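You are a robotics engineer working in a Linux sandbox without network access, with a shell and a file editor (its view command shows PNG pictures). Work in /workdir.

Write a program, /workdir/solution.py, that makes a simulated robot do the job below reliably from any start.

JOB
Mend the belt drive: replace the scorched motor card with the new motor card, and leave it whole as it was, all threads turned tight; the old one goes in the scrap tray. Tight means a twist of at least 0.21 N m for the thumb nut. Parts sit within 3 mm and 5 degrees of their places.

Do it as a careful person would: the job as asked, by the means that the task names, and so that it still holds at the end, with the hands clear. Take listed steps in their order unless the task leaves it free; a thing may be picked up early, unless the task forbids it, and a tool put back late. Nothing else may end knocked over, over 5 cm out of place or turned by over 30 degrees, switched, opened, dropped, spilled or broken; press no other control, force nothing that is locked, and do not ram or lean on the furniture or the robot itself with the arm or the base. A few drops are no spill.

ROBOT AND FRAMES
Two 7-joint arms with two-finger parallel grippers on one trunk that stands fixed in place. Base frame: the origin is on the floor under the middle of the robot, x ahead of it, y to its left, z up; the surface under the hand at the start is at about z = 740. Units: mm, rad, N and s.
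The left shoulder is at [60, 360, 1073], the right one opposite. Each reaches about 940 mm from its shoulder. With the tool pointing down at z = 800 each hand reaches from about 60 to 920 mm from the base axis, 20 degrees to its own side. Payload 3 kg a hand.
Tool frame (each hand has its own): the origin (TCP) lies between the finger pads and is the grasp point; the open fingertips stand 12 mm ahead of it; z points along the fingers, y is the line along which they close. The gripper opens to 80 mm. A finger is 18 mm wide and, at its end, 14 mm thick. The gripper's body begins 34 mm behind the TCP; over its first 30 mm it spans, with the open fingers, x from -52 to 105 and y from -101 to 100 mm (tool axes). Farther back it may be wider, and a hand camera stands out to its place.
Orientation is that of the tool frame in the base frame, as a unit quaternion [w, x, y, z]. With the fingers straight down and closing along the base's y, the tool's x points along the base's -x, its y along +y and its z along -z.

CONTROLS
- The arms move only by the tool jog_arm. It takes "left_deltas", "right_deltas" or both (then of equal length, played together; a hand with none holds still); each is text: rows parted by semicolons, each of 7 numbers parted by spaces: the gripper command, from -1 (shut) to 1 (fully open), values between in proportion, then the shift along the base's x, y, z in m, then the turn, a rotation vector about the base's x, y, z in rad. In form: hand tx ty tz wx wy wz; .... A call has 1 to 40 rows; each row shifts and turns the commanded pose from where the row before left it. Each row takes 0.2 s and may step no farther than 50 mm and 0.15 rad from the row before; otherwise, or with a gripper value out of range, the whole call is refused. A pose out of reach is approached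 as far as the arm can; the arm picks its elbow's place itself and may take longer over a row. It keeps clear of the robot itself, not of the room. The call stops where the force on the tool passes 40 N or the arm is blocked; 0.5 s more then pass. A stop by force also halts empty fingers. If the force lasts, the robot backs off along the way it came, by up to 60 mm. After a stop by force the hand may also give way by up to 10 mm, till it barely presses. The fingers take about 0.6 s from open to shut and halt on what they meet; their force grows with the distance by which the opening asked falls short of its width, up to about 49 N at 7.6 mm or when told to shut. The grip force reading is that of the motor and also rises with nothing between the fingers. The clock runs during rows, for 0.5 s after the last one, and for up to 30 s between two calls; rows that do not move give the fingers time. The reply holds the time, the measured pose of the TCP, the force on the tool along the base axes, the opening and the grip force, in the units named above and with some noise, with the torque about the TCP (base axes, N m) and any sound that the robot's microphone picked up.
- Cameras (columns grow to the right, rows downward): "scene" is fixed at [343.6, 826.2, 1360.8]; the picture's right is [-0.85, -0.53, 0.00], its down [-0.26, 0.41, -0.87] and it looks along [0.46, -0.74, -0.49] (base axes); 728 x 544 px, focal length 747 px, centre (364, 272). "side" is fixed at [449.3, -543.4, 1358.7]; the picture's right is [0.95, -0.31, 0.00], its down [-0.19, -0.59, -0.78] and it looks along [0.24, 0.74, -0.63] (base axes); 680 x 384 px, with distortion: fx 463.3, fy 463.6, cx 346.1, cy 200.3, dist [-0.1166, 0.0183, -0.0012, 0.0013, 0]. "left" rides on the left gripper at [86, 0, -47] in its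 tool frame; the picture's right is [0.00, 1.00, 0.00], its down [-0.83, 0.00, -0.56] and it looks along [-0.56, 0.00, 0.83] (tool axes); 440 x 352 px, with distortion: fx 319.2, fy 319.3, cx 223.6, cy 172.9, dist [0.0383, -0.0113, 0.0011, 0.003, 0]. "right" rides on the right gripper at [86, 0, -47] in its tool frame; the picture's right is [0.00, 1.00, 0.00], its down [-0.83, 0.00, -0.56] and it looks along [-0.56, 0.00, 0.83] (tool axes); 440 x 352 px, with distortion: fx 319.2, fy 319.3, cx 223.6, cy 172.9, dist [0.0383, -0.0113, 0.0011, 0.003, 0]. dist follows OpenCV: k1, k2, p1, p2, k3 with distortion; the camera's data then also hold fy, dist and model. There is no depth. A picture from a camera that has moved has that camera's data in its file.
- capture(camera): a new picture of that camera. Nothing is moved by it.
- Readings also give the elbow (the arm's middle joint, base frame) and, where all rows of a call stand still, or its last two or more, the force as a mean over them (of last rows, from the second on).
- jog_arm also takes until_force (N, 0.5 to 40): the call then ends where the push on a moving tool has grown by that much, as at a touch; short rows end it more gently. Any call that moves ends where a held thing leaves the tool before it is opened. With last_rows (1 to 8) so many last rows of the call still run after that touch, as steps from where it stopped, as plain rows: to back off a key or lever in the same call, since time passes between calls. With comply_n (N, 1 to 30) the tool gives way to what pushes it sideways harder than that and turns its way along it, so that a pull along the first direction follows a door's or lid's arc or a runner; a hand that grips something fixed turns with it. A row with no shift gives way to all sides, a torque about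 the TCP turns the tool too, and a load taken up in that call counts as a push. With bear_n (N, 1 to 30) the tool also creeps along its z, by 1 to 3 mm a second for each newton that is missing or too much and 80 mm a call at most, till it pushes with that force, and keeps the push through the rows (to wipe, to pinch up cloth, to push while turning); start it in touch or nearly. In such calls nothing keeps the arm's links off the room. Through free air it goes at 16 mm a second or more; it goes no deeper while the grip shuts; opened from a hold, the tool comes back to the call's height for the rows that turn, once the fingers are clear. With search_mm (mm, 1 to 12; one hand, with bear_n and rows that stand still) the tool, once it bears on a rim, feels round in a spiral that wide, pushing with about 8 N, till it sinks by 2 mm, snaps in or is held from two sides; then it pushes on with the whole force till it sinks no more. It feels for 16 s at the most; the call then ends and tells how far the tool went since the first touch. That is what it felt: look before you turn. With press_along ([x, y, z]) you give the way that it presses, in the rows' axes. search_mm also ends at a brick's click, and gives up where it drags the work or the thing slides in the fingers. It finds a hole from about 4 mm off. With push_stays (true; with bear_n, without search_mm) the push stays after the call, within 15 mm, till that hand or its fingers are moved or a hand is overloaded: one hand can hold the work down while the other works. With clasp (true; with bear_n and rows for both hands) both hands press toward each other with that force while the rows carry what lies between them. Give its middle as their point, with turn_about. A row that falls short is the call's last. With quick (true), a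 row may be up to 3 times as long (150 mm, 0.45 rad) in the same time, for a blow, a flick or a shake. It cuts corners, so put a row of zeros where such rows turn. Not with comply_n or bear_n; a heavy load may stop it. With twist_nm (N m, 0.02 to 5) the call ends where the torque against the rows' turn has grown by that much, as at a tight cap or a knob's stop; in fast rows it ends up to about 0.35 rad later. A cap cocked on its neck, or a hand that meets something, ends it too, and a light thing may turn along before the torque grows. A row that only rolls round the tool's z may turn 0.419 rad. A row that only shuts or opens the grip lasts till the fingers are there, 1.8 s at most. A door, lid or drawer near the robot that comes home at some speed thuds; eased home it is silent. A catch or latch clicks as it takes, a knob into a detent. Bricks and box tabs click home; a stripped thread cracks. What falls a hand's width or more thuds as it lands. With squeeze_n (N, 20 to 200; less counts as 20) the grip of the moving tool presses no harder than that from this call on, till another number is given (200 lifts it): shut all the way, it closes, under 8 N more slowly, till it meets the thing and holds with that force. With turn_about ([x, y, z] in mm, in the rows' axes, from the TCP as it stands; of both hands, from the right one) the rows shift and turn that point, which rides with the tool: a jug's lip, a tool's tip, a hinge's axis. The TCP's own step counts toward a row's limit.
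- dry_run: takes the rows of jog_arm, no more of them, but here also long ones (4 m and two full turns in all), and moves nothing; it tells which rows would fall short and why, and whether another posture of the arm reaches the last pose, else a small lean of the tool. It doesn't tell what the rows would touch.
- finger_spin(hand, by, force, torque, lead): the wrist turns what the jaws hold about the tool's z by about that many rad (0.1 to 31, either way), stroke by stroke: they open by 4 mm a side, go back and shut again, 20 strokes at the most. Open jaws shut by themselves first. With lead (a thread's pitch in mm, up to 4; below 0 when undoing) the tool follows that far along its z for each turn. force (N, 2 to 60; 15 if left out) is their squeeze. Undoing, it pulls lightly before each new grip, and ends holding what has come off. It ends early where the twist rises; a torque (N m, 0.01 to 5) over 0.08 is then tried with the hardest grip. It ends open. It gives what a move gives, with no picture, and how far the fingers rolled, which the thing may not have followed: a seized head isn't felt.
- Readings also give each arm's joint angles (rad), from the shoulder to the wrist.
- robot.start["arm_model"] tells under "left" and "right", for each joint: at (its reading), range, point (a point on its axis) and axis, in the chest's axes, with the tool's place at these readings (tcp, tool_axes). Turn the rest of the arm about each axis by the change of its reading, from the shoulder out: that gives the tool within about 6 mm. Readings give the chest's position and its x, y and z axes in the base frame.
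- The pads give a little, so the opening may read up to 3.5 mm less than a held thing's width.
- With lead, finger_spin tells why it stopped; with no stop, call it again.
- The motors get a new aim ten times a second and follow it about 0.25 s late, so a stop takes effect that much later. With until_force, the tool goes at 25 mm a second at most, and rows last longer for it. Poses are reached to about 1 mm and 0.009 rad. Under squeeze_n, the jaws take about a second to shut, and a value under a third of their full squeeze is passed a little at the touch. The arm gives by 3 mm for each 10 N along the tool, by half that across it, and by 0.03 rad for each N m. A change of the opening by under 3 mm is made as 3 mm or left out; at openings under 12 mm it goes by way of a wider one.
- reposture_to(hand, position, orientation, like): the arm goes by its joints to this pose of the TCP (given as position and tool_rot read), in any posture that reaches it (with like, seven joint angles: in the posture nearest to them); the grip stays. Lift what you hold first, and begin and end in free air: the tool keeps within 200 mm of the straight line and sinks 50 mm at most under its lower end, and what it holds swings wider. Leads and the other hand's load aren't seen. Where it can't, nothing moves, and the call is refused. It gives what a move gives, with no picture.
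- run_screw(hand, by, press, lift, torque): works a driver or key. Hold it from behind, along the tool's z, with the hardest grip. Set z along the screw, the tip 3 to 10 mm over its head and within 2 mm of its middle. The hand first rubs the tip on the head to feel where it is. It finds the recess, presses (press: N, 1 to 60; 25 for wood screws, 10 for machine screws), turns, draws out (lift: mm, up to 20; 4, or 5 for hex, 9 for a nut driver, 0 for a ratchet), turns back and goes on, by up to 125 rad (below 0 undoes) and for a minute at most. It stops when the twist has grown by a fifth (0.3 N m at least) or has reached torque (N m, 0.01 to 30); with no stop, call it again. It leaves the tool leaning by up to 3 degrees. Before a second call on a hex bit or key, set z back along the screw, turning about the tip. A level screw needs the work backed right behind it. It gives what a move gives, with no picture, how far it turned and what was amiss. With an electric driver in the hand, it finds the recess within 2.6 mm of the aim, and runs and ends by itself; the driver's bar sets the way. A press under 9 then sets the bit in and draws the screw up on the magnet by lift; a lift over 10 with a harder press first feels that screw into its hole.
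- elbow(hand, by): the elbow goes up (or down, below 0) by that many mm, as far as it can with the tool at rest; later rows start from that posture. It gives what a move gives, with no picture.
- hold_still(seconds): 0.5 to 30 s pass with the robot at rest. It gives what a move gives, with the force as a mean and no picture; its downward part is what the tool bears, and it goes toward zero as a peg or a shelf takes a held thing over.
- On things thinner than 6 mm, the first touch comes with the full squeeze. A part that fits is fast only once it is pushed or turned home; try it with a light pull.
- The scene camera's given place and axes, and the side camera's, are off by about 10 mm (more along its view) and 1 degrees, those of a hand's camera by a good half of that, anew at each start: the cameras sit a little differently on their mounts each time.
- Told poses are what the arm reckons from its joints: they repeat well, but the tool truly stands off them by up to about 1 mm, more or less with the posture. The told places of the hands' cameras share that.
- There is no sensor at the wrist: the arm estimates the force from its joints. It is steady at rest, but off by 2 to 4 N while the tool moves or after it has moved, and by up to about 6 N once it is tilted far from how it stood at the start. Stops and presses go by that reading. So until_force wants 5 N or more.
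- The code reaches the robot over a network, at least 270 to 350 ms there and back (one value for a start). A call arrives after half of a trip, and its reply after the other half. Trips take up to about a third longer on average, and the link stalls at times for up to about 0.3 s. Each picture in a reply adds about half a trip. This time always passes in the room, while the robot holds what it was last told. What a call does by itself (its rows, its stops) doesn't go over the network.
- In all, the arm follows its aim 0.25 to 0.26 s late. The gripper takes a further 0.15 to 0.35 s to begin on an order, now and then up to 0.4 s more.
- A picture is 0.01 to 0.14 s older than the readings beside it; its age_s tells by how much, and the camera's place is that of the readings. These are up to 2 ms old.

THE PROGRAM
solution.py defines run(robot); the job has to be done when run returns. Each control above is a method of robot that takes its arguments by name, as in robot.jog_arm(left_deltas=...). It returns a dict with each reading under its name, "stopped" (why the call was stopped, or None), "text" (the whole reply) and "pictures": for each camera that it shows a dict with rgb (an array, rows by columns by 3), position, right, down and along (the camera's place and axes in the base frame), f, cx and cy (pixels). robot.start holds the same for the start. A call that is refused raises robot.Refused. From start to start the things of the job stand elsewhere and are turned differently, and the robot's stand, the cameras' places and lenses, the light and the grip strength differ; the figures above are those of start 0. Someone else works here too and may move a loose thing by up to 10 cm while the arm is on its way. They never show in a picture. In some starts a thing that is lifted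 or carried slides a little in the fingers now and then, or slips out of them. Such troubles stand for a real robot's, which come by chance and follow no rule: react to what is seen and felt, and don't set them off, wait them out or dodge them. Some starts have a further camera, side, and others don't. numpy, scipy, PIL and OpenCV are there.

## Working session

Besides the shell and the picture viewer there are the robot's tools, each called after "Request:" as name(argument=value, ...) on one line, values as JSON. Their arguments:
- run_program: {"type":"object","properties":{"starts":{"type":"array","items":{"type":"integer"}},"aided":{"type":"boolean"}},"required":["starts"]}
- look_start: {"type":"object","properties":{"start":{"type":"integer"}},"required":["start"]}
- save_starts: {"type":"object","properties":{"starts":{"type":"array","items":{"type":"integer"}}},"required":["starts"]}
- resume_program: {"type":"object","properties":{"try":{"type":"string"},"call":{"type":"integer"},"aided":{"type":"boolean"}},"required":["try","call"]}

Start 0 reads:
time_s: 0.0
left_position: [573.7, 356.9, 1128.4]
left_tool_rot: [0.0, 0.001, 1.0, 0.0]
left_ft_force: [0.0, 0.0, 0.0]
left_torque: [0.0, 0.0, 0.0]
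left_width: 79.9
left_finger_force: 0.0
left_joint angles: [0.01, -0.14, -0.003, 2.08, 0.0, 1.201, 0.005]
left_elbow: [98.0, 360.0, 1397.0]
right_position: [586.7, -155.8, 1144.7]
right_tool_rot: [0.001, 0.0, 1.0, -0.001]
right_ft_force: [0.0, 0.0, 0.0]
right_torque: [0.0, 0.0, 0.0]
right_width: 79.9
right_finger_force: 0.1
right_joint angles: [0.295, 0.01, 0.077, 1.864, -0.003, 1.265, 0.372]
right_elbow: [139.8, -329.1, 1388.0]
chest position: [-0.1, -0.0, 1073.0]
chest axes: [[1.0, -0.0004, 0.0], [0.0004, 1.0, 0.0], [0.0, 0.0, 1.0]]
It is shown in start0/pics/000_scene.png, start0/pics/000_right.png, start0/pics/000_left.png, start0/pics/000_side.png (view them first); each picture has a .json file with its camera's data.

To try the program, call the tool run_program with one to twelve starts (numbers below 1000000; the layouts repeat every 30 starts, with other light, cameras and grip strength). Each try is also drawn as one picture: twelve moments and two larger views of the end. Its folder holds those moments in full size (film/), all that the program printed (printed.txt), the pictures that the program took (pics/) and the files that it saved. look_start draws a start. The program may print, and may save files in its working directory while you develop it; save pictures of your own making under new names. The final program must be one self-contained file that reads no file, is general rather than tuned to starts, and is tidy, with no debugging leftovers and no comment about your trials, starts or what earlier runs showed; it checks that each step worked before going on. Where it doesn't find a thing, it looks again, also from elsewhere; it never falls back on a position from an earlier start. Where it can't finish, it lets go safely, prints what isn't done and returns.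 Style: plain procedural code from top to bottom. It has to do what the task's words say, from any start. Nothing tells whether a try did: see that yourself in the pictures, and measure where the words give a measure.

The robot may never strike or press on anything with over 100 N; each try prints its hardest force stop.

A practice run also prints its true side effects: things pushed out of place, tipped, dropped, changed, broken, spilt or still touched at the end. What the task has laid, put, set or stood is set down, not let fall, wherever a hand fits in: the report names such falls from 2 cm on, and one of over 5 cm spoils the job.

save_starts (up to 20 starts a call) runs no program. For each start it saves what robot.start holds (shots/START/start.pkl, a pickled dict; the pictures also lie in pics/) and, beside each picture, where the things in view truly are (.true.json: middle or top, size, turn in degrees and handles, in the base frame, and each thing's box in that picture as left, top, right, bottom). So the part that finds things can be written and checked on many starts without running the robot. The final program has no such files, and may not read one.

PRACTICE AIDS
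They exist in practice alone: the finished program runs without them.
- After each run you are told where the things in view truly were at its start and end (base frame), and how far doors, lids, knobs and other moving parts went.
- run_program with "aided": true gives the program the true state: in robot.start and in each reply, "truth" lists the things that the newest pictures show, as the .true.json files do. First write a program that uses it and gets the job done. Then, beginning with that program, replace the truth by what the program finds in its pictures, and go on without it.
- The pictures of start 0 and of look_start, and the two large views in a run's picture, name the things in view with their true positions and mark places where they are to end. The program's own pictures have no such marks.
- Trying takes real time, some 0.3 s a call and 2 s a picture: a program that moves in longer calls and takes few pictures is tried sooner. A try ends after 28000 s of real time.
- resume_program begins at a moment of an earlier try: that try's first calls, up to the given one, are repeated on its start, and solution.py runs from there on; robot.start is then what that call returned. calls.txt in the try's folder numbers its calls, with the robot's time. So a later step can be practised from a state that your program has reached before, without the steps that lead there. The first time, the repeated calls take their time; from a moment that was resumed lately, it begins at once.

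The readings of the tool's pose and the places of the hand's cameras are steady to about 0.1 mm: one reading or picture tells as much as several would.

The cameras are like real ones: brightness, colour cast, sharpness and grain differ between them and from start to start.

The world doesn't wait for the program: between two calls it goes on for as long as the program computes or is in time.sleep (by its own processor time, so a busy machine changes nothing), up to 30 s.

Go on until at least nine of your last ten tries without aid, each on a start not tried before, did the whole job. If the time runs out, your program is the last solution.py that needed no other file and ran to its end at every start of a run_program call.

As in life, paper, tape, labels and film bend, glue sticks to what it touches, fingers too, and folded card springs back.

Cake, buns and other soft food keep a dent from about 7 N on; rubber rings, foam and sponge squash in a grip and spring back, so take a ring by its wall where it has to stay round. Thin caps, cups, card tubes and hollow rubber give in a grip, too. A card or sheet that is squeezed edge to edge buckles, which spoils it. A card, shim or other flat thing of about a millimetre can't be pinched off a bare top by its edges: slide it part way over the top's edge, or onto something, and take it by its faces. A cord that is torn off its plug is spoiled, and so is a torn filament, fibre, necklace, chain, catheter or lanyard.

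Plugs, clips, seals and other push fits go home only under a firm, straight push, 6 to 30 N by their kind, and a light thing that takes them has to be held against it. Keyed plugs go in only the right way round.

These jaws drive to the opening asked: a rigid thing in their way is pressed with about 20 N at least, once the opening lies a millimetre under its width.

```bash
cd /workdir; ls -laR . | head -50; for f in start0/pics/*.json; do echo $f; cat $f; echo; done; nproc; free -g; python3 -V
```

```text
.:
total 16
drwxr-xr-x  4 agent agent 4096 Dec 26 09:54 .
drwxr-xr-x 22 root  root  4096 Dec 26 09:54 ..
drwxr-xr-x  2 agent agent 4096 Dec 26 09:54 pics
drwxr-xr-x  3 agent agent 4096 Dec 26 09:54 start0

./pics:
total 8
drwxr-xr-x 2 agent agent 4096 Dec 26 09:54 .
drwxr-xr-x 4 agent agent 4096 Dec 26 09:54 ..

./start0:
total 12
drwxr-xr-x 3 agent agent 4096 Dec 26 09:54 .
drwxr-xr-x 4 agent agent 4096 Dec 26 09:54 ..
drwxr-xr-x 2 agent agent 4096 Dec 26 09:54 pics

./start0/pics:
total 1440
drwxr-xr-x 2 agent agent   4096 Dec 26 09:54 .
drwxr-xr-x 3 agent agent   4096 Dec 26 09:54 ..
-rw-r--r-- 1 agent agent    269 Jan  1  1970 000_left.json
-rw-r--r-- 1 agent agent 190910 Jan  1  1970 000_left.png
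-rw-r--r-- 1 agent agent    271 Jan  1  1970 000_right.json
-rw-r--r-- 1 agent agent 200631 Jan  1  1970 000_right.png
-rw-r--r-- 1 agent agent    197 Jan  1  1970 000_scene.json
-rw-r--r-- 1 agent agent 685667 Jan  1  1970 000_scene.png
-rw-r--r-- 1 agent agent    276 Jan  1  1970 000_side.json
-rw-r--r-- 1 agent agent 365132 Jan  1  1970 000_side.png
start0/pics/000_left.json
{"position": [487.9, 356.4, 1175.5], "right": [0.0011, 1.0, 0.001], "down": [0.8263, -0.0015, 0.5632], "along": [0.5632, 0.0002, -0.8263], "f": 319.2, "cx": 223.6, "cy": 172.9, "fy": 319.3, "dist": [0.0383, -0.0113, 0.0011, 0.003, 0], "model": "radial", "age_s": 0.034}
start0/pics/000_right.json
{"position": [501.3, -155.5, 1191.7], "right": [0.0006, 1.0, -0.0007], "down": [0.826, -0.0001, 0.5637], "along": [0.5637, -0.0009, -0.826], "f": 319.2, "cx": 223.6, "cy": 172.9, "fy": 319.3, "dist": [0.0383, -0.0113, 0.0011, 0.003, 0], "model": "radial", "age_s": 0.034}
start0/pics/000_scene.json
{"position": [343.6, 826.2, 1360.8], "right": [-0.8491, -0.5282, 0.0], "down": [-0.2577, 0.4142, -0.8729], "along": [0.4611, -0.7412, -0.4878], "f": 746.9, "cx": 364.0, "cy": 272.0, "age_s": 0.103}
start0/pics/000_side.json
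{"position": [449.3, -543.4, 1358.7], "right": [0.9505, -0.3106, 0.0], "down": [-0.1943, -0.5947, -0.7801], "along": [0.2423, 0.7415, -0.6257], "f": 463.3, "cx": 346.1, "cy": 200.3, "fy": 463.6, "dist": [-0.1166, 0.0183, -0.0012, 0.0013, 0], "model": "radial", "age_s": 0.074}
2
               total        used        free      shared  buff/cache   available
Mem:               3           0           3           0           0           3
Swap:              0           0           0
Python 3.13.15
```

View /workdir/start0/pics/000_scene.png

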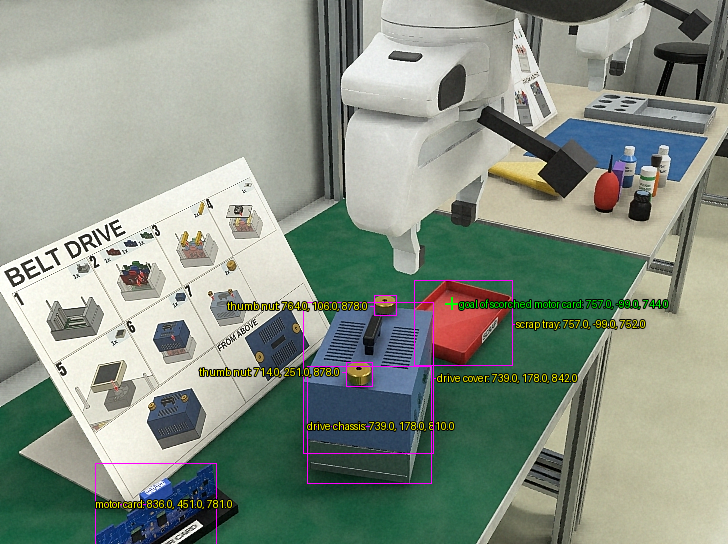

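View /workdir/start0/pics/000_right.png

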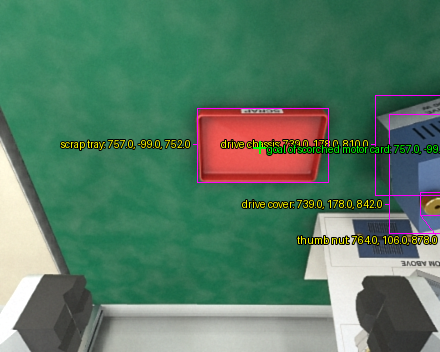

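View /workdir/start0/pics/000_left.png

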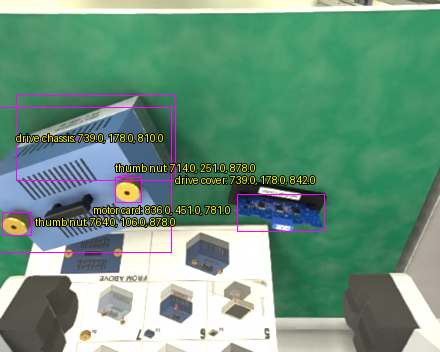

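View /workdir/start0/pics/000_side.png

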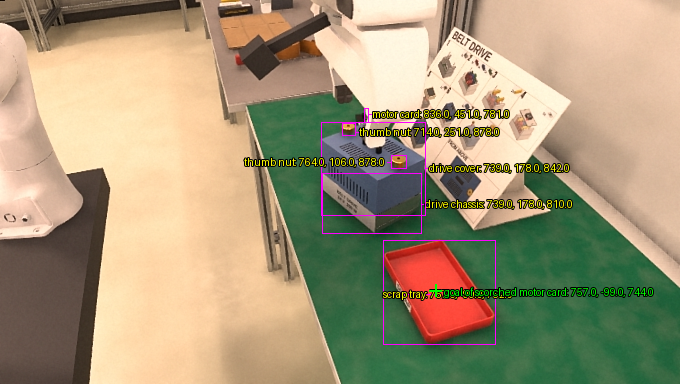

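Request:
save_starts(starts=[0,1,2,3,4,5,6,7,8,9,10,11,12,13,14,15,16,17,18,19])

```text
shots/0: start.pkl, pics/000_scene.true.json, pics/000_right.true.json, pics/000_left.true.json, pics/000_side.true.json
shots/1: start.pkl, pics/000_scene.true.json, pics/000_right.true.json, pics/000_left.true.json, pics/000_side.true.json
shots/2: start.pkl, pics/000_scene.true.json, pics/000_right.true.json, pics/000_left.true.json, pics/000_side.true.json
shots/3: start.pkl, pics/000_scene.true.json, pics/000_right.true.json, pics/000_left.true.json, pics/000_side.true.json
shots/4: start.pkl, pics/000_scene.true.json, pics/000_right.true.json, pics/000_left.true.json, pics/000_side.true.json
shots/5: start.pkl, pics/000_scene.true.json, pics/000_right.true.json, pics/000_left.true.json, pics/000_side.true.json
shots/6: start.pkl, pics/000_scene.true.json, pics/000_right.true.json, pics/000_left.true.json, pics/000_side.true.json
shots/7: start.pkl, pics/000_scene.true.json, pics/000_right.true.json, pics/000_left.true.json, pics/000_side.true.json
shots/8: start.pkl, pics/000_scene.true.json, pics/000_right.true.json, pics/000_left.true.json, pics/000_side.true.json
shots/9: start.pkl, pics/000_scene.true.json, pics/000_right.true.json, pics/000_left.true.json, pics/000_side.true.json
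shots/10: start.pkl, pics/000_scene.true.json, pics/000_right.true.json, pics/000_left.true.json, pics/000_side.true.json
shots/11: start.pkl, pics/000_scene.true.json, pics/000_right.true.json, pics/000_left.true.json, pics/000_side.true.json
shots/12: start.pkl, pics/000_scene.true.json, pics/000_right.true.json, pics/000_left.true.json, pics/000_side.true.json
shots/13: start.pkl, pics/000_scene.true.json, pics/000_right.true.json, pics/000_left.true.json, pics/000_side.true.json
shots/14: start.pkl, pics/000_scene.true.json, pics/000_right.true.json, pics/000_left.true.json, pics/000_side.true.json
shots/15: start.pkl, pics/000_scene.true.json, pics/000_right.true.json, pics/000_left.true.json, pics/000_side.true.json
shots/16: start.pkl, pics/000_scene.true.json, pics/000_right.true.json, pics/000_left.true.json, pics/000_side.true.json
shots/17: start.pkl, pics/000_scene.true.json, pics/000_right.true.json, pics/000_left.true.json, pics/000_side.true.json
shots/18: start.pkl, pics/000_scene.true.json, pics/000_right.true.json, pics/000_left.true.json, pics/000_side.true.json
shots/19: start.pkl, pics/000_scene.true.json, pics/000_right.true.json, pics/000_left.true.json, pics/000_side.true.json
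```

```bash
cd /workdir; ls -R shots | head -40; ls pics | head; pip list 2>/dev/null
```

```text
shots:
0
1
10
11
12
13
14
15
16
17
18
19
2
3
4
5
6
7
8
9

shots/0:
pics
start.pkl

shots/0/pics:
000_left.json
000_left.png
000_left.true.json
000_right.json
000_right.png
000_right.true.json
000_scene.json
000_scene.png
000_scene.true.json
000_side.json
000_side.png
000_side.true.json
```

```bash
cd /workdir; cat shots/0/pics/000_scene.true.json; echo; python3 -c "
import pickle,numpy,cv2,scipy,PIL
print(numpy.__version__,cv2.__version__,scipy.__version__,PIL.__version__)
d=pickle.load(open('shots/0/start.pkl','rb'))
for k,v in d.items():
    if k=='pictures':
        for c,p in v.items(): print(c,{a:(b.shape if a=='rgb' else b) for a,b in p.items()})
    else: print(k,':',v)
"; which gcc g++ cc; python3 -c "import matplotlib; print(matplotlib.__version__)"
```

```text
{"time_s": 0.0, "things": [{"name": "drive chassis", "centre": [739.0, 178.0, 810.0], "size": [180.0, 122.0, 141.0], "yaw": -71.0, "tilt": 0, "foot_top_z": [740.0, 881.0], "box": [307, 366, 431, 483]}, {"name": "drive cover", "centre": [739.0, 178.0, 842.0], "size": [180.0, 122.0, 108.0], "yaw": -71.0, "tilt": 0, "foot_top_z": [788.0, 896.0], "box": [303, 302, 433, 453]}, {"name": "motor card", "centre": [836.0, 451.0, 781.0], "size": [138.0, 10.0, 72.0], "yaw": -102.0, "tilt": 0, "foot_top_z": [745.0, 817.0], "box": [95, 463, 216, 544]}, {"name": "thumb nut", "centre": [714.0, 251.0, 878.0], "size": [28.0, 28.0, 17.0], "yaw": -71.0, "tilt": 0, "foot_top_z": [870.0, 887.0], "box": [346, 362, 372, 386]}, {"name": "thumb nut", "centre": [764.0, 106.0, 878.0], "size": [28.0, 28.0, 17.0], "yaw": -71.0, "tilt": 0, "foot_top_z": [870.0, 887.0], "box": [374, 295, 396, 315]}, {"name": "scrap", "top": [757.0, -99.0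, 744.0], "size": [184.0, 114.0], "yaw": -90.0}, {"name": "scrap tray", "centre": [757.0, -99.0, 752.0], "size": [190.0, 120.0, 25.0], "yaw": -90.0, "tilt": 0, "foot_top_z": [740.0, 765.0], "box": [414, 280, 512, 365]}]}
2.3.5 4.12.0 1.16.1 12.3.0
stopped : None
text : time_s: 0.0
left_position: [573.7, 356.9, 1128.4]
left_tool_rot: [0.0, 0.001, 1.0, 0.0]
left_ft_force: [0.0, 0.0, 0.0]
left_torque: [0.0, 0.0, 0.0]
left_width: 79.9
left_finger_force: 0.0
left_joint angles: [0.01, -0.14, -0.003, 2.08, 0.0, 1.201, 0.005]
left_elbow: [98.0, 360.0, 1397.0]
right_position: [586.7, -155.8, 1144.7]
right_tool_rot: [0.001, 0.0, 1.0, -0.001]
right_ft_force: [0.0, 0.0, 0.0]
right_torque: [0.0, 0.0, 0.0]
right_width: 79.9
right_finger_force: 0.1
right_joint angles: [0.295, 0.01, 0.077, 1.864, -0.003, 1.265, 0.372]
right_elbow: [139.8, -329.1, 1388.0]
chest position: [-0.1, -0.0, 1073.0]
chest axes: [[1.0, -0.0004, 0.0], [0.0004, 1.0, 0.0], [0.0, 0.0, 1.0]]
time_s : 0.0
left_position : [573.7, 356.9, 1128.4]
left_tool_rot : [0.0, 0.001, 1.0, 0.0]
left_ft_force : [0.0, 0.0, 0.0]
left_torque : [0.0, 0.0, 0.0]
left_width : 79.9
left_finger_force : 0.0
left_joint angles : [0.01, -0.14, -0.003, 2.08, 0.0, 1.201, 0.005]
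left_elbow : [98.0, 360.0, 1397.0]
right_position : [586.7, -155.8, 1144.7]
right_tool_rot : [0.001, 0.0, 1.0, -0.001]
right_ft_force : [0.0, 0.0, 0.0]
right_torque : [0.0, 0.0, 0.0]
right_width : 79.9
right_finger_force : 0.1
right_joint angles : [0.295, 0.01, 0.077, 1.864, -0.003, 1.265, 0.372]
right_elbow : [139.8, -329.1, 1388.0]
chest position : [-0.1, -0.0, 1073.0]
chest axes : [[1.0, -0.0004, 0.0], [0.0004, 1.0, 0.0], [0.0, 0.0, 1.0]]
scene {'position': array([ 343.6,  826.2, 1360.8]), 'right': array([-0.8491, -0.5282,  0.    ]), 'down': array([-0.2577,  0.4142, -0.8729]), 'along': array([ 0.4611, -0.7412, -0.4878]), 'f': 746.9, 'cx': 364.0, 'cy': 272.0, 'age_s': 0.103, 'rgb': (544, 728, 3)}
right {'position': array([ 501.3, -155.5, 1191.7]), 'right': array([ 6.e-04,  1.e+00, -7.e-04]), 'down': array([ 8.260e-01, -1.000e-04,  5.637e-01]), 'along': array([ 0.5637, -0.0009, -0.826 ]), 'f': 319.2, 'cx': 223.6, 'cy': 172.9, 'fy': 319.3, 'dist': array([ 0.0383, -0.0113,  0.0011,  0.003 ,  0.    ]), 'model': 'radial', 'age_s': 0.034, 'rgb': (352, 440, 3)}
left {'position': array([ 487.9,  356.4, 1175.5]), 'right': array([0.0011, 1.    , 0.001 ]), 'down': array([ 0.8263, -0.0015,  0.5632]), 'along': array([ 5.632e-01,  2.000e-04, -8.263e-01]), 'f': 319.2, 'cx': 223.6, 'cy': 172.9, 'fy': 319.3, 'dist': array([ 0.0383, -0.0113,  0.0011,  0.003 ,  0.    ]), 'model': 'radial', 'age_s': 0.034, 'rgb': (352, 440, 3)}
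side {'position': array([ 449.3, -543.4, 1358.7]), 'right': array([ 0.9505, -0.3106,  0.    ]), 'down': array([-0.1943, -0.5947, -0.7801]), 'along': array([ 0.2423,  0.7415, -0.6257]), 'f': 463.3, 'cx': 346.1, 'cy': 200.3, 'fy': 463.6, 'dist': array([-0.1166,  0.0183, -0.0012,  0.0013,  0.    ]), 'model': 'radial', 'age_s': 0.074, 'rgb': (384, 680, 3)}
arm_model : {'left': {'at': [0.00977, -0.1398, -0.00367, 2.08078, -0.00087, 1.20026, 0.00593], 'range': [[-2.86234, 2.86234], [-1.72788, 1.72788], [-2.86234, 2.86234], [0.10472, 3.03687], [-2.86234, 2.86234], [-0.57596, 3.12414], [-3.64774, 2.07694]], 'point': [[60.0, 360.0, 0.0], [60.0, 360.0, 0.0], [16.0, 360.4, 312.9], [97.6, 359.9, 324.4], [485.5, 357.5, 262.4], [485.5, 357.5, 262.4], [573.5, 357.0, 155.4]], 'axis': [[0.0, 0.0, -1.0], [0.0098, 1.0, 0.0], [0.1394, -0.0014, -0.9902], [0.0061, 1.0, -0.0005], [-0.9322, 0.0059, 0.3618], [0.0064, 1.0, 0.0002], [-0.0004, -0.0002, 1.0]], 'slides': [False, False, False, False, False, False, False], 'tcp': [573.6, 357.0, 55.4], 'tool_axes': [[-1.0, 0.0005, -0.0004], [0.0005, 1.0, 0.0002], [0.0004, 0.0002, -1.0]]}, 'right': {'at': [0.29548, 0.011, 0.07592, 1.86471, -0.00262, 1.26554, 0.37263], 'range': [[-2.86234, 2.86234], [-1.72788, 1.72788], [-2.86234, 2.86234], [0.10472, 3.03687], [-2.86234, 2.86234], [-0.57596, 3.12414], [-3.64774, 2.07694]], 'point': [[60.0, -360.0, 0.0], [60.0, -360.0, 0.0], [63.3, -359.0, 316.0], [140.2, -329.1, 315.1], [504.6, -187.1, 278.5], [504.6, -187.1, 278.5], [586.6, -155.3, 171.6]], 'axis': [[0.0, 0.0, 1.0], [-0.2911, 0.9567, 0.0], [0.0104, 0.0032, 0.9999], [-0.3629, 0.9318, 0.0008], [0.8888, 0.3464, -0.3001], [-0.3637, 0.9315, -0.0017], [0.001, -0.0015, -1.0]], 'slides': [False, False, False, False, False, False, False], 'tcp': [586.7, -155.4, 71.6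], 'tool_axes': [[-1.0, 0.0004, -0.001], [0.0004, 1.0, -0.0015], [0.001, -0.0015, -1.0]]}}which: no gcc in (/usr/local/sbin:/usr/local/bin:/usr/sbin:/usr/bin:/sbin:/bin)
which: no g++ in (/usr/local/sbin:/usr/local/bin:/usr/sbin:/usr/bin:/sbin:/bin)
which: no cc in (/usr/local/sbin:/usr/local/bin:/usr/sbin:/usr/bin:/sbin:/bin)
Traceback (most recent call last):
  File "<string>", line 1, in <module>
    import matplotlib; print(matplotlib.__version__)
    ^^^^^^^^^^^^^^^^^
ModuleNotFoundError: No module named 'matplotlib'
```

Request:
save_starts(starts=[20,21,22,23,24,25,26,27,28,29])

```text
shots/20: start.pkl, pics/000_scene.true.json, pics/000_right.true.json, pics/000_left.true.json, pics/000_side.true.json
shots/21: start.pkl, pics/000_scene.true.json, pics/000_right.true.json, pics/000_left.true.json, pics/000_side.true.json
shots/22: start.pkl, pics/000_scene.true.json, pics/000_right.true.json, pics/000_left.true.json, pics/000_side.true.json
shots/23: start.pkl, pics/000_scene.true.json, pics/000_right.true.json, pics/000_left.true.json, pics/000_side.true.json
shots/24: start.pkl, pics/000_scene.true.json, pics/000_right.true.json, pics/000_left.true.json, pics/000_side.true.json
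shots/25: start.pkl, pics/000_scene.true.json, pics/000_right.true.json, pics/000_left.true.json, pics/000_side.true.json
shots/26: start.pkl, pics/000_scene.true.json, pics/000_right.true.json, pics/000_left.true.json, pics/000_side.true.json
shots/27: start.pkl, pics/000_scene.true.json, pics/000_right.true.json, pics/000_left.true.json, pics/000_side.true.json
shots/28: start.pkl, pics/000_scene.true.json, pics/000_right.true.json, pics/000_left.true.json, pics/000_side.true.json
shots/29: start.pkl, pics/000_scene.true.json, pics/000_right.true.json, pics/000_left.true.json, pics/000_side.true.json
```

```bash
cd /workdir; mkdir -p dev v; cat > dev/lay.py <<'E'
import json,glob,pickle
for s in range(30):
    T={}
    for f in glob.glob(f'shots/{s}/pics/*.true.json'):
        for t in json.load(open(f))['things']:
            k=(t['name'],tuple(t.get('centre',t.get('top'))))
            T[k]=t
    d=pickle.load(open(f'shots/{s}/start.pkl','rb'))
    print(s,list(d['pictures']),d['left_position'],d['right_position'],d['chest position'],d['pictures']['scene']['position'])
    for k in sorted(T):
        if k[0] in('scrap','drive cover'): continue
        print('    ',k[0],k[1],T[k]['size'],T[k]['yaw'])
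E
python3 dev/lay.py
python3 -c "
from PIL import Image
for k in range(3):
    M=Image.new('RGB',(364*4+0,272*3))
    M=Image.new('RGB',(546*3,408*4))
    for i in range(10):
        im=Image.open(f'shots/{k*10+i}/pics/000_scene.png').resize((546,408))
        M.paste(im,((i%3)*546,(i//3)*408))
    M.save(f'v/m{k}.png')
"
```

```text
0 ['scene', 'right', 'left', 'side'] [573.7, 356.9, 1128.4] [586.7, -155.8, 1144.7] [-0.1, -0.0, 1073.0] [ 343.6  826.2 1360.8]
     drive chassis (739.0, 178.0, 810.0) [180.0, 122.0, 141.0] -71.0
     motor card (836.0, 451.0, 781.0) [138.0, 10.0, 72.0] -102.0
     scrap tray (757.0, -99.0, 752.0) [190.0, 120.0, 25.0] -90.0
     thumb nut (714.0, 251.0, 878.0) [28.0, 28.0, 17.0] -71.0
     thumb nut (764.0, 106.0, 878.0) [28.0, 28.0, 17.0] -71.0
1 ['scene', 'right', 'left', 'side'] [511.0, 323.4, 1104.3] [645.6, -167.2, 1079.3] [0.0, 0.2, 1072.8] [  81.9 1099.9 1102.8]
     drive chassis (762.0, 132.0, 810.0) [180.0, 122.0, 141.0] -90.0
     motor card (803.0, 373.0, 781.0) [138.0, 10.0, 72.0] -122.0
     scrap tray (718.0, -83.0, 752.0) [190.0, 120.0, 25.0] -18.0
     thumb nut (762.0, 55.0, 878.0) [28.0, 28.0, 17.0] -90.0
     thumb nut (762.0, 209.0, 878.0) [28.0, 28.0, 17.0] -90.0
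2 ['scene', 'right', 'left', 'side'] [527.8, 99.6, 1105.8] [466.5, -262.3, 1124.5] [-0.1, -0.1, 1072.9] [ 549.4  704.7 1493.9]
     drive chassis (737.0, -78.0, 810.0) [180.0, 122.0, 141.0] -103.0
     motor card (889.0, 346.0, 781.0) [138.0, 10.0, 72.0] -103.0
     thumb nut (719.0, -153.0, 878.0) [28.0, 28.0, 17.0] -103.0
     thumb nut (754.0, -3.0, 878.0) [28.0, 28.0, 17.0] -103.0
3 ['scene', 'right', 'left', 'side'] [474.5, 217.1, 1070.8] [675.6, -168.8, 1081.7] [0.1, -0.0, 1073.1] [ 385.7  978.3 1635.9]
     drive chassis (739.0, 97.0, 810.0) [180.0, 122.0, 141.0] -131.0
     motor card (816.0, 361.0, 781.0) [138.0, 10.0, 72.0] -78.0
     scrap tray (903.0, -200.0, 752.0) [190.0, 120.0, 25.0] -118.0
     thumb nut (689.0, 39.0, 878.0) [28.0, 28.0, 17.0] -131.0
     thumb nut (790.0, 155.0, 878.0) [28.0, 28.0, 17.0] -131.0
4 ['scene', 'right', 'left', 'side'] [597.8, 331.3, 1129.7] [557.7, -180.4, 1074.2] [0.2, -0.1, 1073.0] [ 357.1 -994.8 1118.3]
     card holder (746.0, 505.0, 752.0) [160.0, 48.0, 24.0] -92.0
     drive chassis (707.0, 110.0, 810.0) [180.0, 122.0, 141.0] -82.0
     motor card (746.0, 505.0, 781.0) [138.0, 10.0, 72.0] -92.0
     thumb nut (696.0, 186.0, 878.0) [28.0, 28.0, 17.0] -82.0
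     thumb nut (717.0, 34.0, 878.0) [28.0, 28.0, 17.0] -82.0
5 ['scene', 'right', 'left', 'side'] [598.6, 276.2, 1062.8] [511.0, -183.1, 1143.6] [0.1, 0.1, 1073.1] [ 537.3 -654.8 1348.5]
     card holder (754.0, 369.0, 752.0) [160.0, 48.0, 24.0] -61.0
     drive chassis (761.0, 95.0, 810.0) [180.0, 122.0, 141.0] -52.0
     motor card (754.0, 369.0, 781.0) [138.0, 10.0, 72.0] -61.0
     thumb nut (714.0, 155.0, 878.0) [28.0, 28.0, 17.0] -52.0
     thumb nut (809.0, 34.0, 878.0) [28.0, 28.0, 17.0] -52.0
6 ['scene', 'right', 'left', 'side'] [486.6, 272.9, 1121.5] [646.0, -248.2, 1069.8] [-0.1, 0.0, 1073.0] [ 158.1 1321.  1745.1]
     drive chassis (668.0, 109.0, 810.0) [180.0, 122.0, 141.0] -103.0
     motor card (772.0, 326.0, 781.0) [138.0, 10.0, 72.0] -69.0
     scrap tray (767.0, -132.0, 752.0) [190.0, 120.0, 25.0] -5.0
     thumb nut (650.0, 34.0, 878.0) [28.0, 28.0, 17.0] -103.0
     thumb nut (685.0, 184.0, 878.0) [28.0, 28.0, 17.0] -103.0
7 ['scene', 'right', 'left', 'side'] [433.0, 327.1, 1138.9] [529.2, -173.8, 1125.7] [0.2, 0.1, 1073.2] [ 358.3  678.8 1940.1]
     drive chassis (695.0, 168.0, 810.0) [180.0, 122.0, 141.0] -135.0
     motor card (909.0, 216.0, 781.0) [138.0, 10.0, 72.0] -73.0
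     thumb nut (641.0, 113.0, 878.0) [28.0, 28.0, 17.0] -135.0
     thumb nut (750.0, 223.0, 878.0) [28.0, 28.0, 17.0] -135.0
8 ['scene', 'right', 'left', 'side'] [541.0, 415.7, 1086.5] [596.4, -94.0, 1113.8] [0.1, 0.1, 1072.9] [ 316.5 -734.1 1564.7]
     drive chassis (688.0, 254.0, 810.0) [180.0, 122.0, 141.0] -106.0
     motor card (906.0, 366.0, 781.0) [138.0, 10.0, 72.0] -90.0
     scrap tray (791.0, -3.0, 752.0) [190.0, 120.0, 25.0] 125.0
     thumb nut (666.0, 180.0, 878.0) [28.0, 28.0, 17.0] -106.0
     thumb nut (709.0, 327.0, 878.0) [28.0, 28.0, 17.0] -106.0
9 ['scene', 'right', 'left', 'side'] [583.7, 291.0, 1122.7] [584.6, -121.3, 1083.1] [-0.0, 0.1, 1072.9] [ 375.8 1109.5 1542.7]
     drive chassis (702.0, 152.0, 810.0) [180.0, 122.0, 141.0] -103.0
     motor card (823.0, 434.0, 781.0) [138.0, 10.0, 72.0] -59.0
     scrap tray (775.0, -97.0, 752.0) [190.0, 120.0, 25.0] -112.0
     thumb nut (685.0, 77.0, 878.0) [28.0, 28.0, 17.0] -103.0
     thumb nut (720.0, 227.0, 878.0) [28.0, 28.0, 17.0] -103.0
10 ['scene', 'right', 'left', 'side'] [571.4, 242.7, 1083.7] [548.2, -154.0, 1121.7] [0.1, 0.0, 1073.0] [  85.4 -755.  1542.9]
     drive chassis (767.0, 89.0, 810.0) [180.0, 122.0, 141.0] -72.0
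     motor card (834.0, 404.0, 781.0) [138.0, 10.0, 72.0] -67.0
     scrap tray (743.0, -176.0, 752.0) [190.0, 120.0, 25.0] -65.0
     thumb nut (743.0, 162.0, 878.0) [28.0, 28.0, 17.0] -72.0
     thumb nut (790.0, 15.0, 878.0) [28.0, 28.0, 17.0] -72.0
11 ['scene', 'right', 'left', 'side'] [645.1, 183.2, 1125.2] [591.9, -309.1, 1070.6] [0.2, -0.0, 1072.9] [ 917.2  517.1 1578.3]
     drive chassis (788.0, -50.0, 810.0) [180.0, 122.0, 141.0] -152.0
     motor card (876.0, 275.0, 781.0) [138.0, 10.0, 72.0] -104.0
     scrap tray (805.0, -274.0, 752.0) [190.0, 120.0, 25.0] -91.0
     thumb nut (720.0, -86.0, 878.0) [28.0, 28.0, 17.0] -152.0
     thumb nut (856.0, -14.0, 878.0) [28.0, 28.0, 17.0] -152.0
12 ['scene', 'right', 'left', 'side'] [578.0, 280.9, 1063.2] [679.8, -164.1, 1044.2] [0.1, -0.0, 1073.0] [1020.7  588.5 1621.8]
     card holder (740.0, 415.0, 752.0) [160.0, 48.0, 24.0] -75.0
     drive chassis (809.0, 119.0, 810.0) [180.0, 122.0, 141.0] -140.0
     motor card (740.0, 415.0, 781.0) [138.0, 10.0, 72.0] -75.0
     scrap tray (841.0, -231.0, 752.0) [190.0, 120.0, 25.0] -75.0
     thumb nut (750.0, 69.0, 878.0) [28.0, 28.0, 17.0] -140.0
     thumb nut (867.0, 168.0, 878.0) [28.0, 28.0, 17.0] -140.0
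13 ['scene', 'right', 'left', 'side'] [544.1, 342.5, 1059.1] [509.6, -188.4, 1052.3] [-0.0, 0.1, 1073.1] [ 462.9  796.3 1353.8]
     card holder (774.0, 396.0, 752.0) [160.0, 48.0, 24.0] -82.0
     drive chassis (769.0, 107.0, 810.0) [180.0, 122.0, 141.0] -112.0
     motor card (774.0, 396.0, 781.0) [138.0, 10.0, 72.0] -82.0
     scrap tray (756.0, -166.0, 752.0) [190.0, 120.0, 25.0] -83.0
     thumb nut (740.0, 36.0, 878.0) [28.0, 28.0, 17.0] -112.0
     thumb nut (798.0, 179.0, 878.0) [28.0, 28.0, 17.0] -112.0
14 ['scene', 'right', 'left', 'side'] [512.3, 344.6, 1104.4] [568.1, -192.8, 1139.1] [-0.0, -0.1, 1072.9] [ 539.1 -568.8 1554.9]
     drive chassis (756.0, 146.0, 810.0) [180.0, 122.0, 141.0] -67.0
     motor card (918.0, 298.0, 781.0) [138.0, 10.0, 72.0] -115.0
     thumb nut (726.0, 217.0, 878.0) [28.0, 28.0, 17.0] -67.0
     thumb nut (785.0, 75.0, 878.0) [28.0, 28.0, 17.0] -67.0
15 ['scene', 'right', 'left', 'side'] [514.2, 261.8, 1136.3] [580.6, -136.3, 1127.1] [-0.1, 0.2, 1073.0] [ 410.3  743.9 1350.5]
     drive chassis (730.0, 115.0, 810.0) [180.0, 122.0, 141.0] -142.0
     motor card (874.0, 354.0, 781.0) [138.0, 10.0, 72.0] -86.0
     scrap tray (727.0, -115.0, 752.0) [190.0, 120.0, 25.0] 21.0
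     thumb nut (669.0, 68.0, 878.0) [28.0, 28.0, 17.0] -142.0
     thumb nut (790.0, 162.0, 878.0) [28.0, 28.0, 17.0] -142.0
16 ['scene', 'right', 'left', 'side'] [474.7, 277.5, 1078.5] [505.9, -123.3, 1066.6] [0.0, 0.1, 1073.0] [ 399.5 -524.9 1471.5]
     drive chassis (714.0, 143.0, 810.0) [180.0, 122.0, 141.0] -102.0
     motor card (802.0, 367.0, 781.0) [138.0, 10.0, 72.0] -67.0
     thumb nut (698.0, 67.0, 878.0) [28.0, 28.0, 17.0] -102.0
     thumb nut (730.0, 218.0, 878.0) [28.0, 28.0, 17.0] -102.0
17 ['scene', 'right', 'left', 'side'] [530.6, 225.2, 1071.6] [574.9, -273.3, 1149.0] [-0.1, 0.1, 1073.0] [1120.8 1001.3 1610.2]
     drive chassis (759.0, 70.0, 810.0) [180.0, 122.0, 141.0] -69.0
     motor card (817.0, 366.0, 781.0) [138.0, 10.0, 72.0] -57.0
     thumb nut (732.0, 142.0, 878.0) [28.0, 28.0, 17.0] -69.0
     thumb nut (787.0, -2.0, 878.0) [28.0, 28.0, 17.0] -69.0
18 ['scene', 'right', 'left', 'side'] [481.5, 237.7, 1124.5] [573.0, -197.7, 1119.2] [0.1, 0.1, 1072.8] [-120.9 -282.2 1731.8]
     drive chassis (743.0, 113.0, 810.0) [180.0, 122.0, 141.0] -68.0
     motor card (800.0, 481.0, 781.0) [138.0, 10.0, 72.0] -98.0
     thumb nut (714.0, 184.0, 878.0) [28.0, 28.0, 17.0] -68.0
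     thumb nut (772.0, 41.0, 878.0) [28.0, 28.0, 17.0] -68.0
19 ['scene', 'right', 'left', 'side'] [560.1, 197.7, 1145.5] [587.5, -211.5, 1056.3] [-0.0, 0.0, 1073.1] [ 388.3 1353.  1824.7]
     drive chassis (768.0, 50.0, 810.0) [180.0, 122.0, 141.0] -112.0
     motor card (730.0, 357.0, 781.0) [138.0, 10.0, 72.0] -82.0
     scrap tray (790.0, -160.0, 752.0) [190.0, 120.0, 25.0] 19.0
     thumb nut (739.0, -21.0, 878.0) [28.0, 28.0, 17.0] -112.0
     thumb nut (797.0, 121.0, 878.0) [28.0, 28.0, 17.0] -112.0
20 ['scene', 'right', 'left', 'side'] [488.8, 211.4, 1061.4] [647.1, -236.7, 1145.3] [-0.0, 0.1, 1073.0] [ 468.2  717.3 1417.4]
     card holder (746.0, 358.0, 752.0) [160.0, 48.0, 24.0] -57.0
     drive chassis (744.0, 124.0, 810.0) [180.0, 122.0, 141.0] -135.0
     motor card (746.0, 358.0, 781.0) [138.0, 10.0, 72.0] -57.0
     scrap tray (794.0, -203.0, 752.0) [190.0, 120.0, 25.0] -53.0
     thumb nut (689.0, 70.0, 878.0) [28.0, 28.0, 17.0] -135.0
     thumb nut (798.0, 178.0, 878.0) [28.0, 28.0, 17.0] -135.0
21 ['scene', 'right', 'left', 'side'] [472.9, 244.8, 1090.3] [548.5, -99.4, 1144.5] [0.1, -0.2, 1073.0] [ -62.7 1349.8 1469.9]
     drive chassis (772.0, 157.0, 810.0) [180.0, 122.0, 141.0] -84.0
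     motor card (951.0, 339.0, 781.0) [138.0, 10.0, 72.0] -55.0
     thumb nut (763.0, 233.0, 878.0) [28.0, 28.0, 17.0] -84.0
     thumb nut (780.0, 80.0, 878.0) [28.0, 28.0, 17.0] -84.0
22 ['scene', 'right', 'left', 'side'] [459.7, 302.2, 1050.5] [587.4, -125.9, 1067.3] [0.1, 0.0, 1073.0] [ 361.1  885.8 1369.1]
     drive chassis (822.0, 255.0, 810.0) [180.0, 122.0, 141.0] -119.0
     motor card (942.0, 483.0, 781.0) [138.0, 10.0, 72.0] -65.0
     scrap tray (810.0, 24.0, 752.0) [190.0, 120.0, 25.0] -166.0
     thumb nut (784.0, 188.0, 878.0) [28.0, 28.0, 17.0] -119.0
     thumb nut (859.0, 323.0, 878.0) [28.0, 28.0, 17.0] -119.0
23 ['scene', 'right', 'left', 'side'] [548.6, 382.7, 1083.8] [507.3, -173.7, 1055.2] [-0.1, -0.1, 1073.0] [ 693.5  557.4 1600.4]
     drive chassis (690.0, 129.0, 810.0) [180.0, 122.0, 141.0] -127.0
     motor card (857.0, 280.0, 781.0) [138.0, 10.0, 72.0] -93.0
     scrap tray (781.0, -159.0, 752.0) [190.0, 120.0, 25.0] 72.0
     thumb nut (644.0, 67.0, 878.0) [28.0, 28.0, 17.0] -127.0
     thumb nut (737.0, 190.0, 878.0) [28.0, 28.0, 17.0] -127.0
24 ['scene', 'right', 'left', 'side'] [515.7, 289.7, 1080.1] [533.6, -199.8, 1061.8] [0.1, -0.0, 1073.2] [ 507.3  911.4 1258.7]
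     drive chassis (687.0, 68.0, 810.0) [180.0, 122.0, 141.0] -79.0
     motor card (912.0, 406.0, 781.0) [138.0, 10.0, 72.0] -122.0
     scrap tray (785.0, -222.0, 752.0) [190.0, 120.0, 25.0] -107.0
     thumb nut (672.0, 143.0, 878.0) [28.0, 28.0, 17.0] -79.0
     thumb nut (702.0, -8.0, 878.0) [28.0, 28.0, 17.0] -79.0
25 ['scene', 'right', 'left', 'side'] [478.5, 224.2, 1080.5] [628.7, -272.2, 1119.9] [0.0, -0.1, 1072.9] [1038.   702.1 1850. ]
     drive chassis (729.0, 76.0, 810.0) [180.0, 122.0, 141.0] -55.0
     motor card (829.0, 305.0, 781.0) [138.0, 10.0, 72.0] -73.0
     scrap tray (765.0, -191.0, 752.0) [190.0, 120.0, 25.0] -55.0
     thumb nut (685.0, 139.0, 878.0) [28.0, 28.0, 17.0] -55.0
     thumb nut (773.0, 12.0, 878.0) [28.0, 28.0, 17.0] -55.0
26 ['scene', 'right', 'left', 'side'] [547.7, 368.7, 1043.9] [612.2, -131.9, 1118.6] [0.2, -0.1, 1072.9] [ -204.6 -1121.7  1281.7]
     drive chassis (752.0, 233.0, 810.0) [180.0, 122.0, 141.0] -96.0
     motor card (913.0, 255.0, 781.0) [138.0, 10.0, 72.0] -110.0
     scrap tray (809.0, -51.0, 752.0) [190.0, 120.0, 25.0] 44.0
     thumb nut (744.0, 156.0, 878.0) [28.0, 28.0, 17.0] -96.0
     thumb nut (759.0, 309.0, 878.0) [28.0, 28.0, 17.0] -96.0
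27 ['scene', 'right', 'left', 'side'] [529.6, 316.4, 1076.8] [405.5, -67.4, 1108.6] [-0.2, -0.0, 1072.8] [ 654.2 1238.6 1538.1]
     card holder (722.0, 501.0, 752.0) [160.0, 48.0, 24.0] -53.0
     drive chassis (711.0, 152.0, 810.0) [180.0, 122.0, 141.0] -81.0
     motor card (722.0, 501.0, 781.0) [138.0, 10.0, 72.0] -53.0
     thumb nut (700.0, 228.0, 878.0) [28.0, 28.0, 17.0] -81.0
     thumb nut (723.0, 76.0, 878.0) [28.0, 28.0, 17.0] -81.0
28 ['scene', 'right', 'left', 'side'] [451.4, 342.5, 1102.7] [510.5, -160.9, 1145.9] [0.1, -0.0, 1073.1] [ 146.7 -733.2 1541.3]
     drive chassis (738.0, 157.0, 810.0) [180.0, 122.0, 141.0] -81.0
     motor card (749.0, 441.0, 781.0) [138.0, 10.0, 72.0] -84.0
     thumb nut (725.0, 233.0, 878.0) [28.0, 28.0, 17.0] -81.0
     thumb nut (751.0, 81.0, 878.0) [28.0, 28.0, 17.0] -81.0
29 ['scene', 'right', 'left', 'side'] [608.3, 311.6, 1142.4] [574.2, -127.4, 1107.6] [-0.0, -0.1, 1073.0] [ 494.9 -602.9 1471.8]
     drive chassis (750.0, 130.0, 810.0) [180.0, 122.0, 141.0] -147.0
     motor card (954.0, 237.0, 781.0) [138.0, 10.0, 72.0] -116.0
     scrap tray (803.0, -217.0, 752.0) [190.0, 120.0, 25.0] -129.0
     thumb nut (685.0, 88.0, 878.0) [28.0, 28.0, 17.0] -147.0
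     thumb nut (815.0, 171.0, 878.0) [28.0, 28.0, 17.0] -147.0
```

View /workdir/v/m0.png

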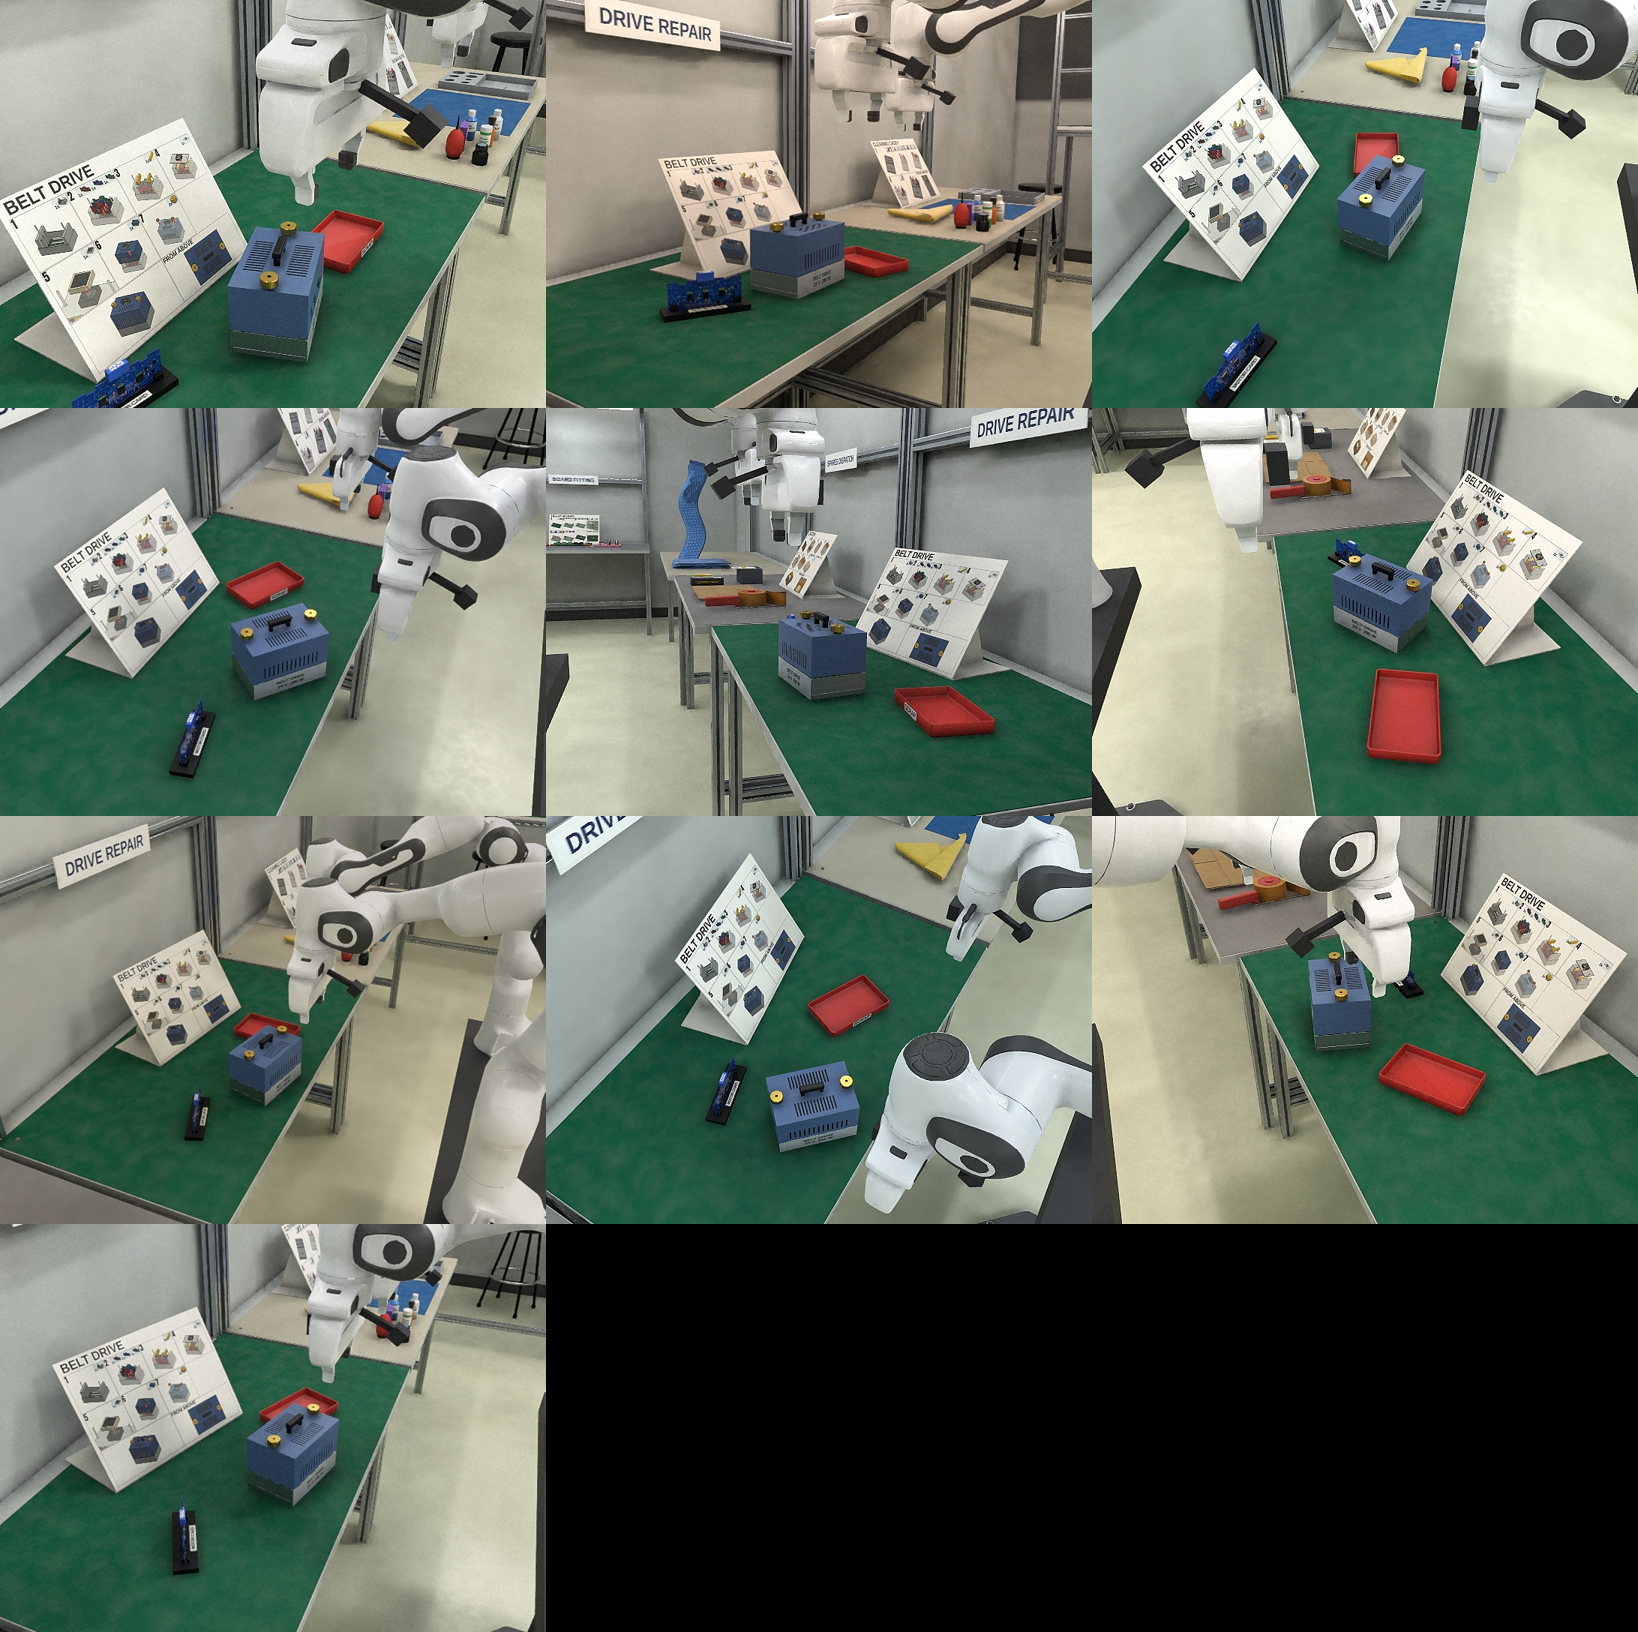

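```bash
cd /workdir; python3 -c "
from PIL import Image
im=Image.open('shots/0/pics/000_scene.png').crop((0,150,450,544)).resize((1350,1182),Image.LANCZOS); im.save('v/a.png')
"
```

```text
(no output)
```

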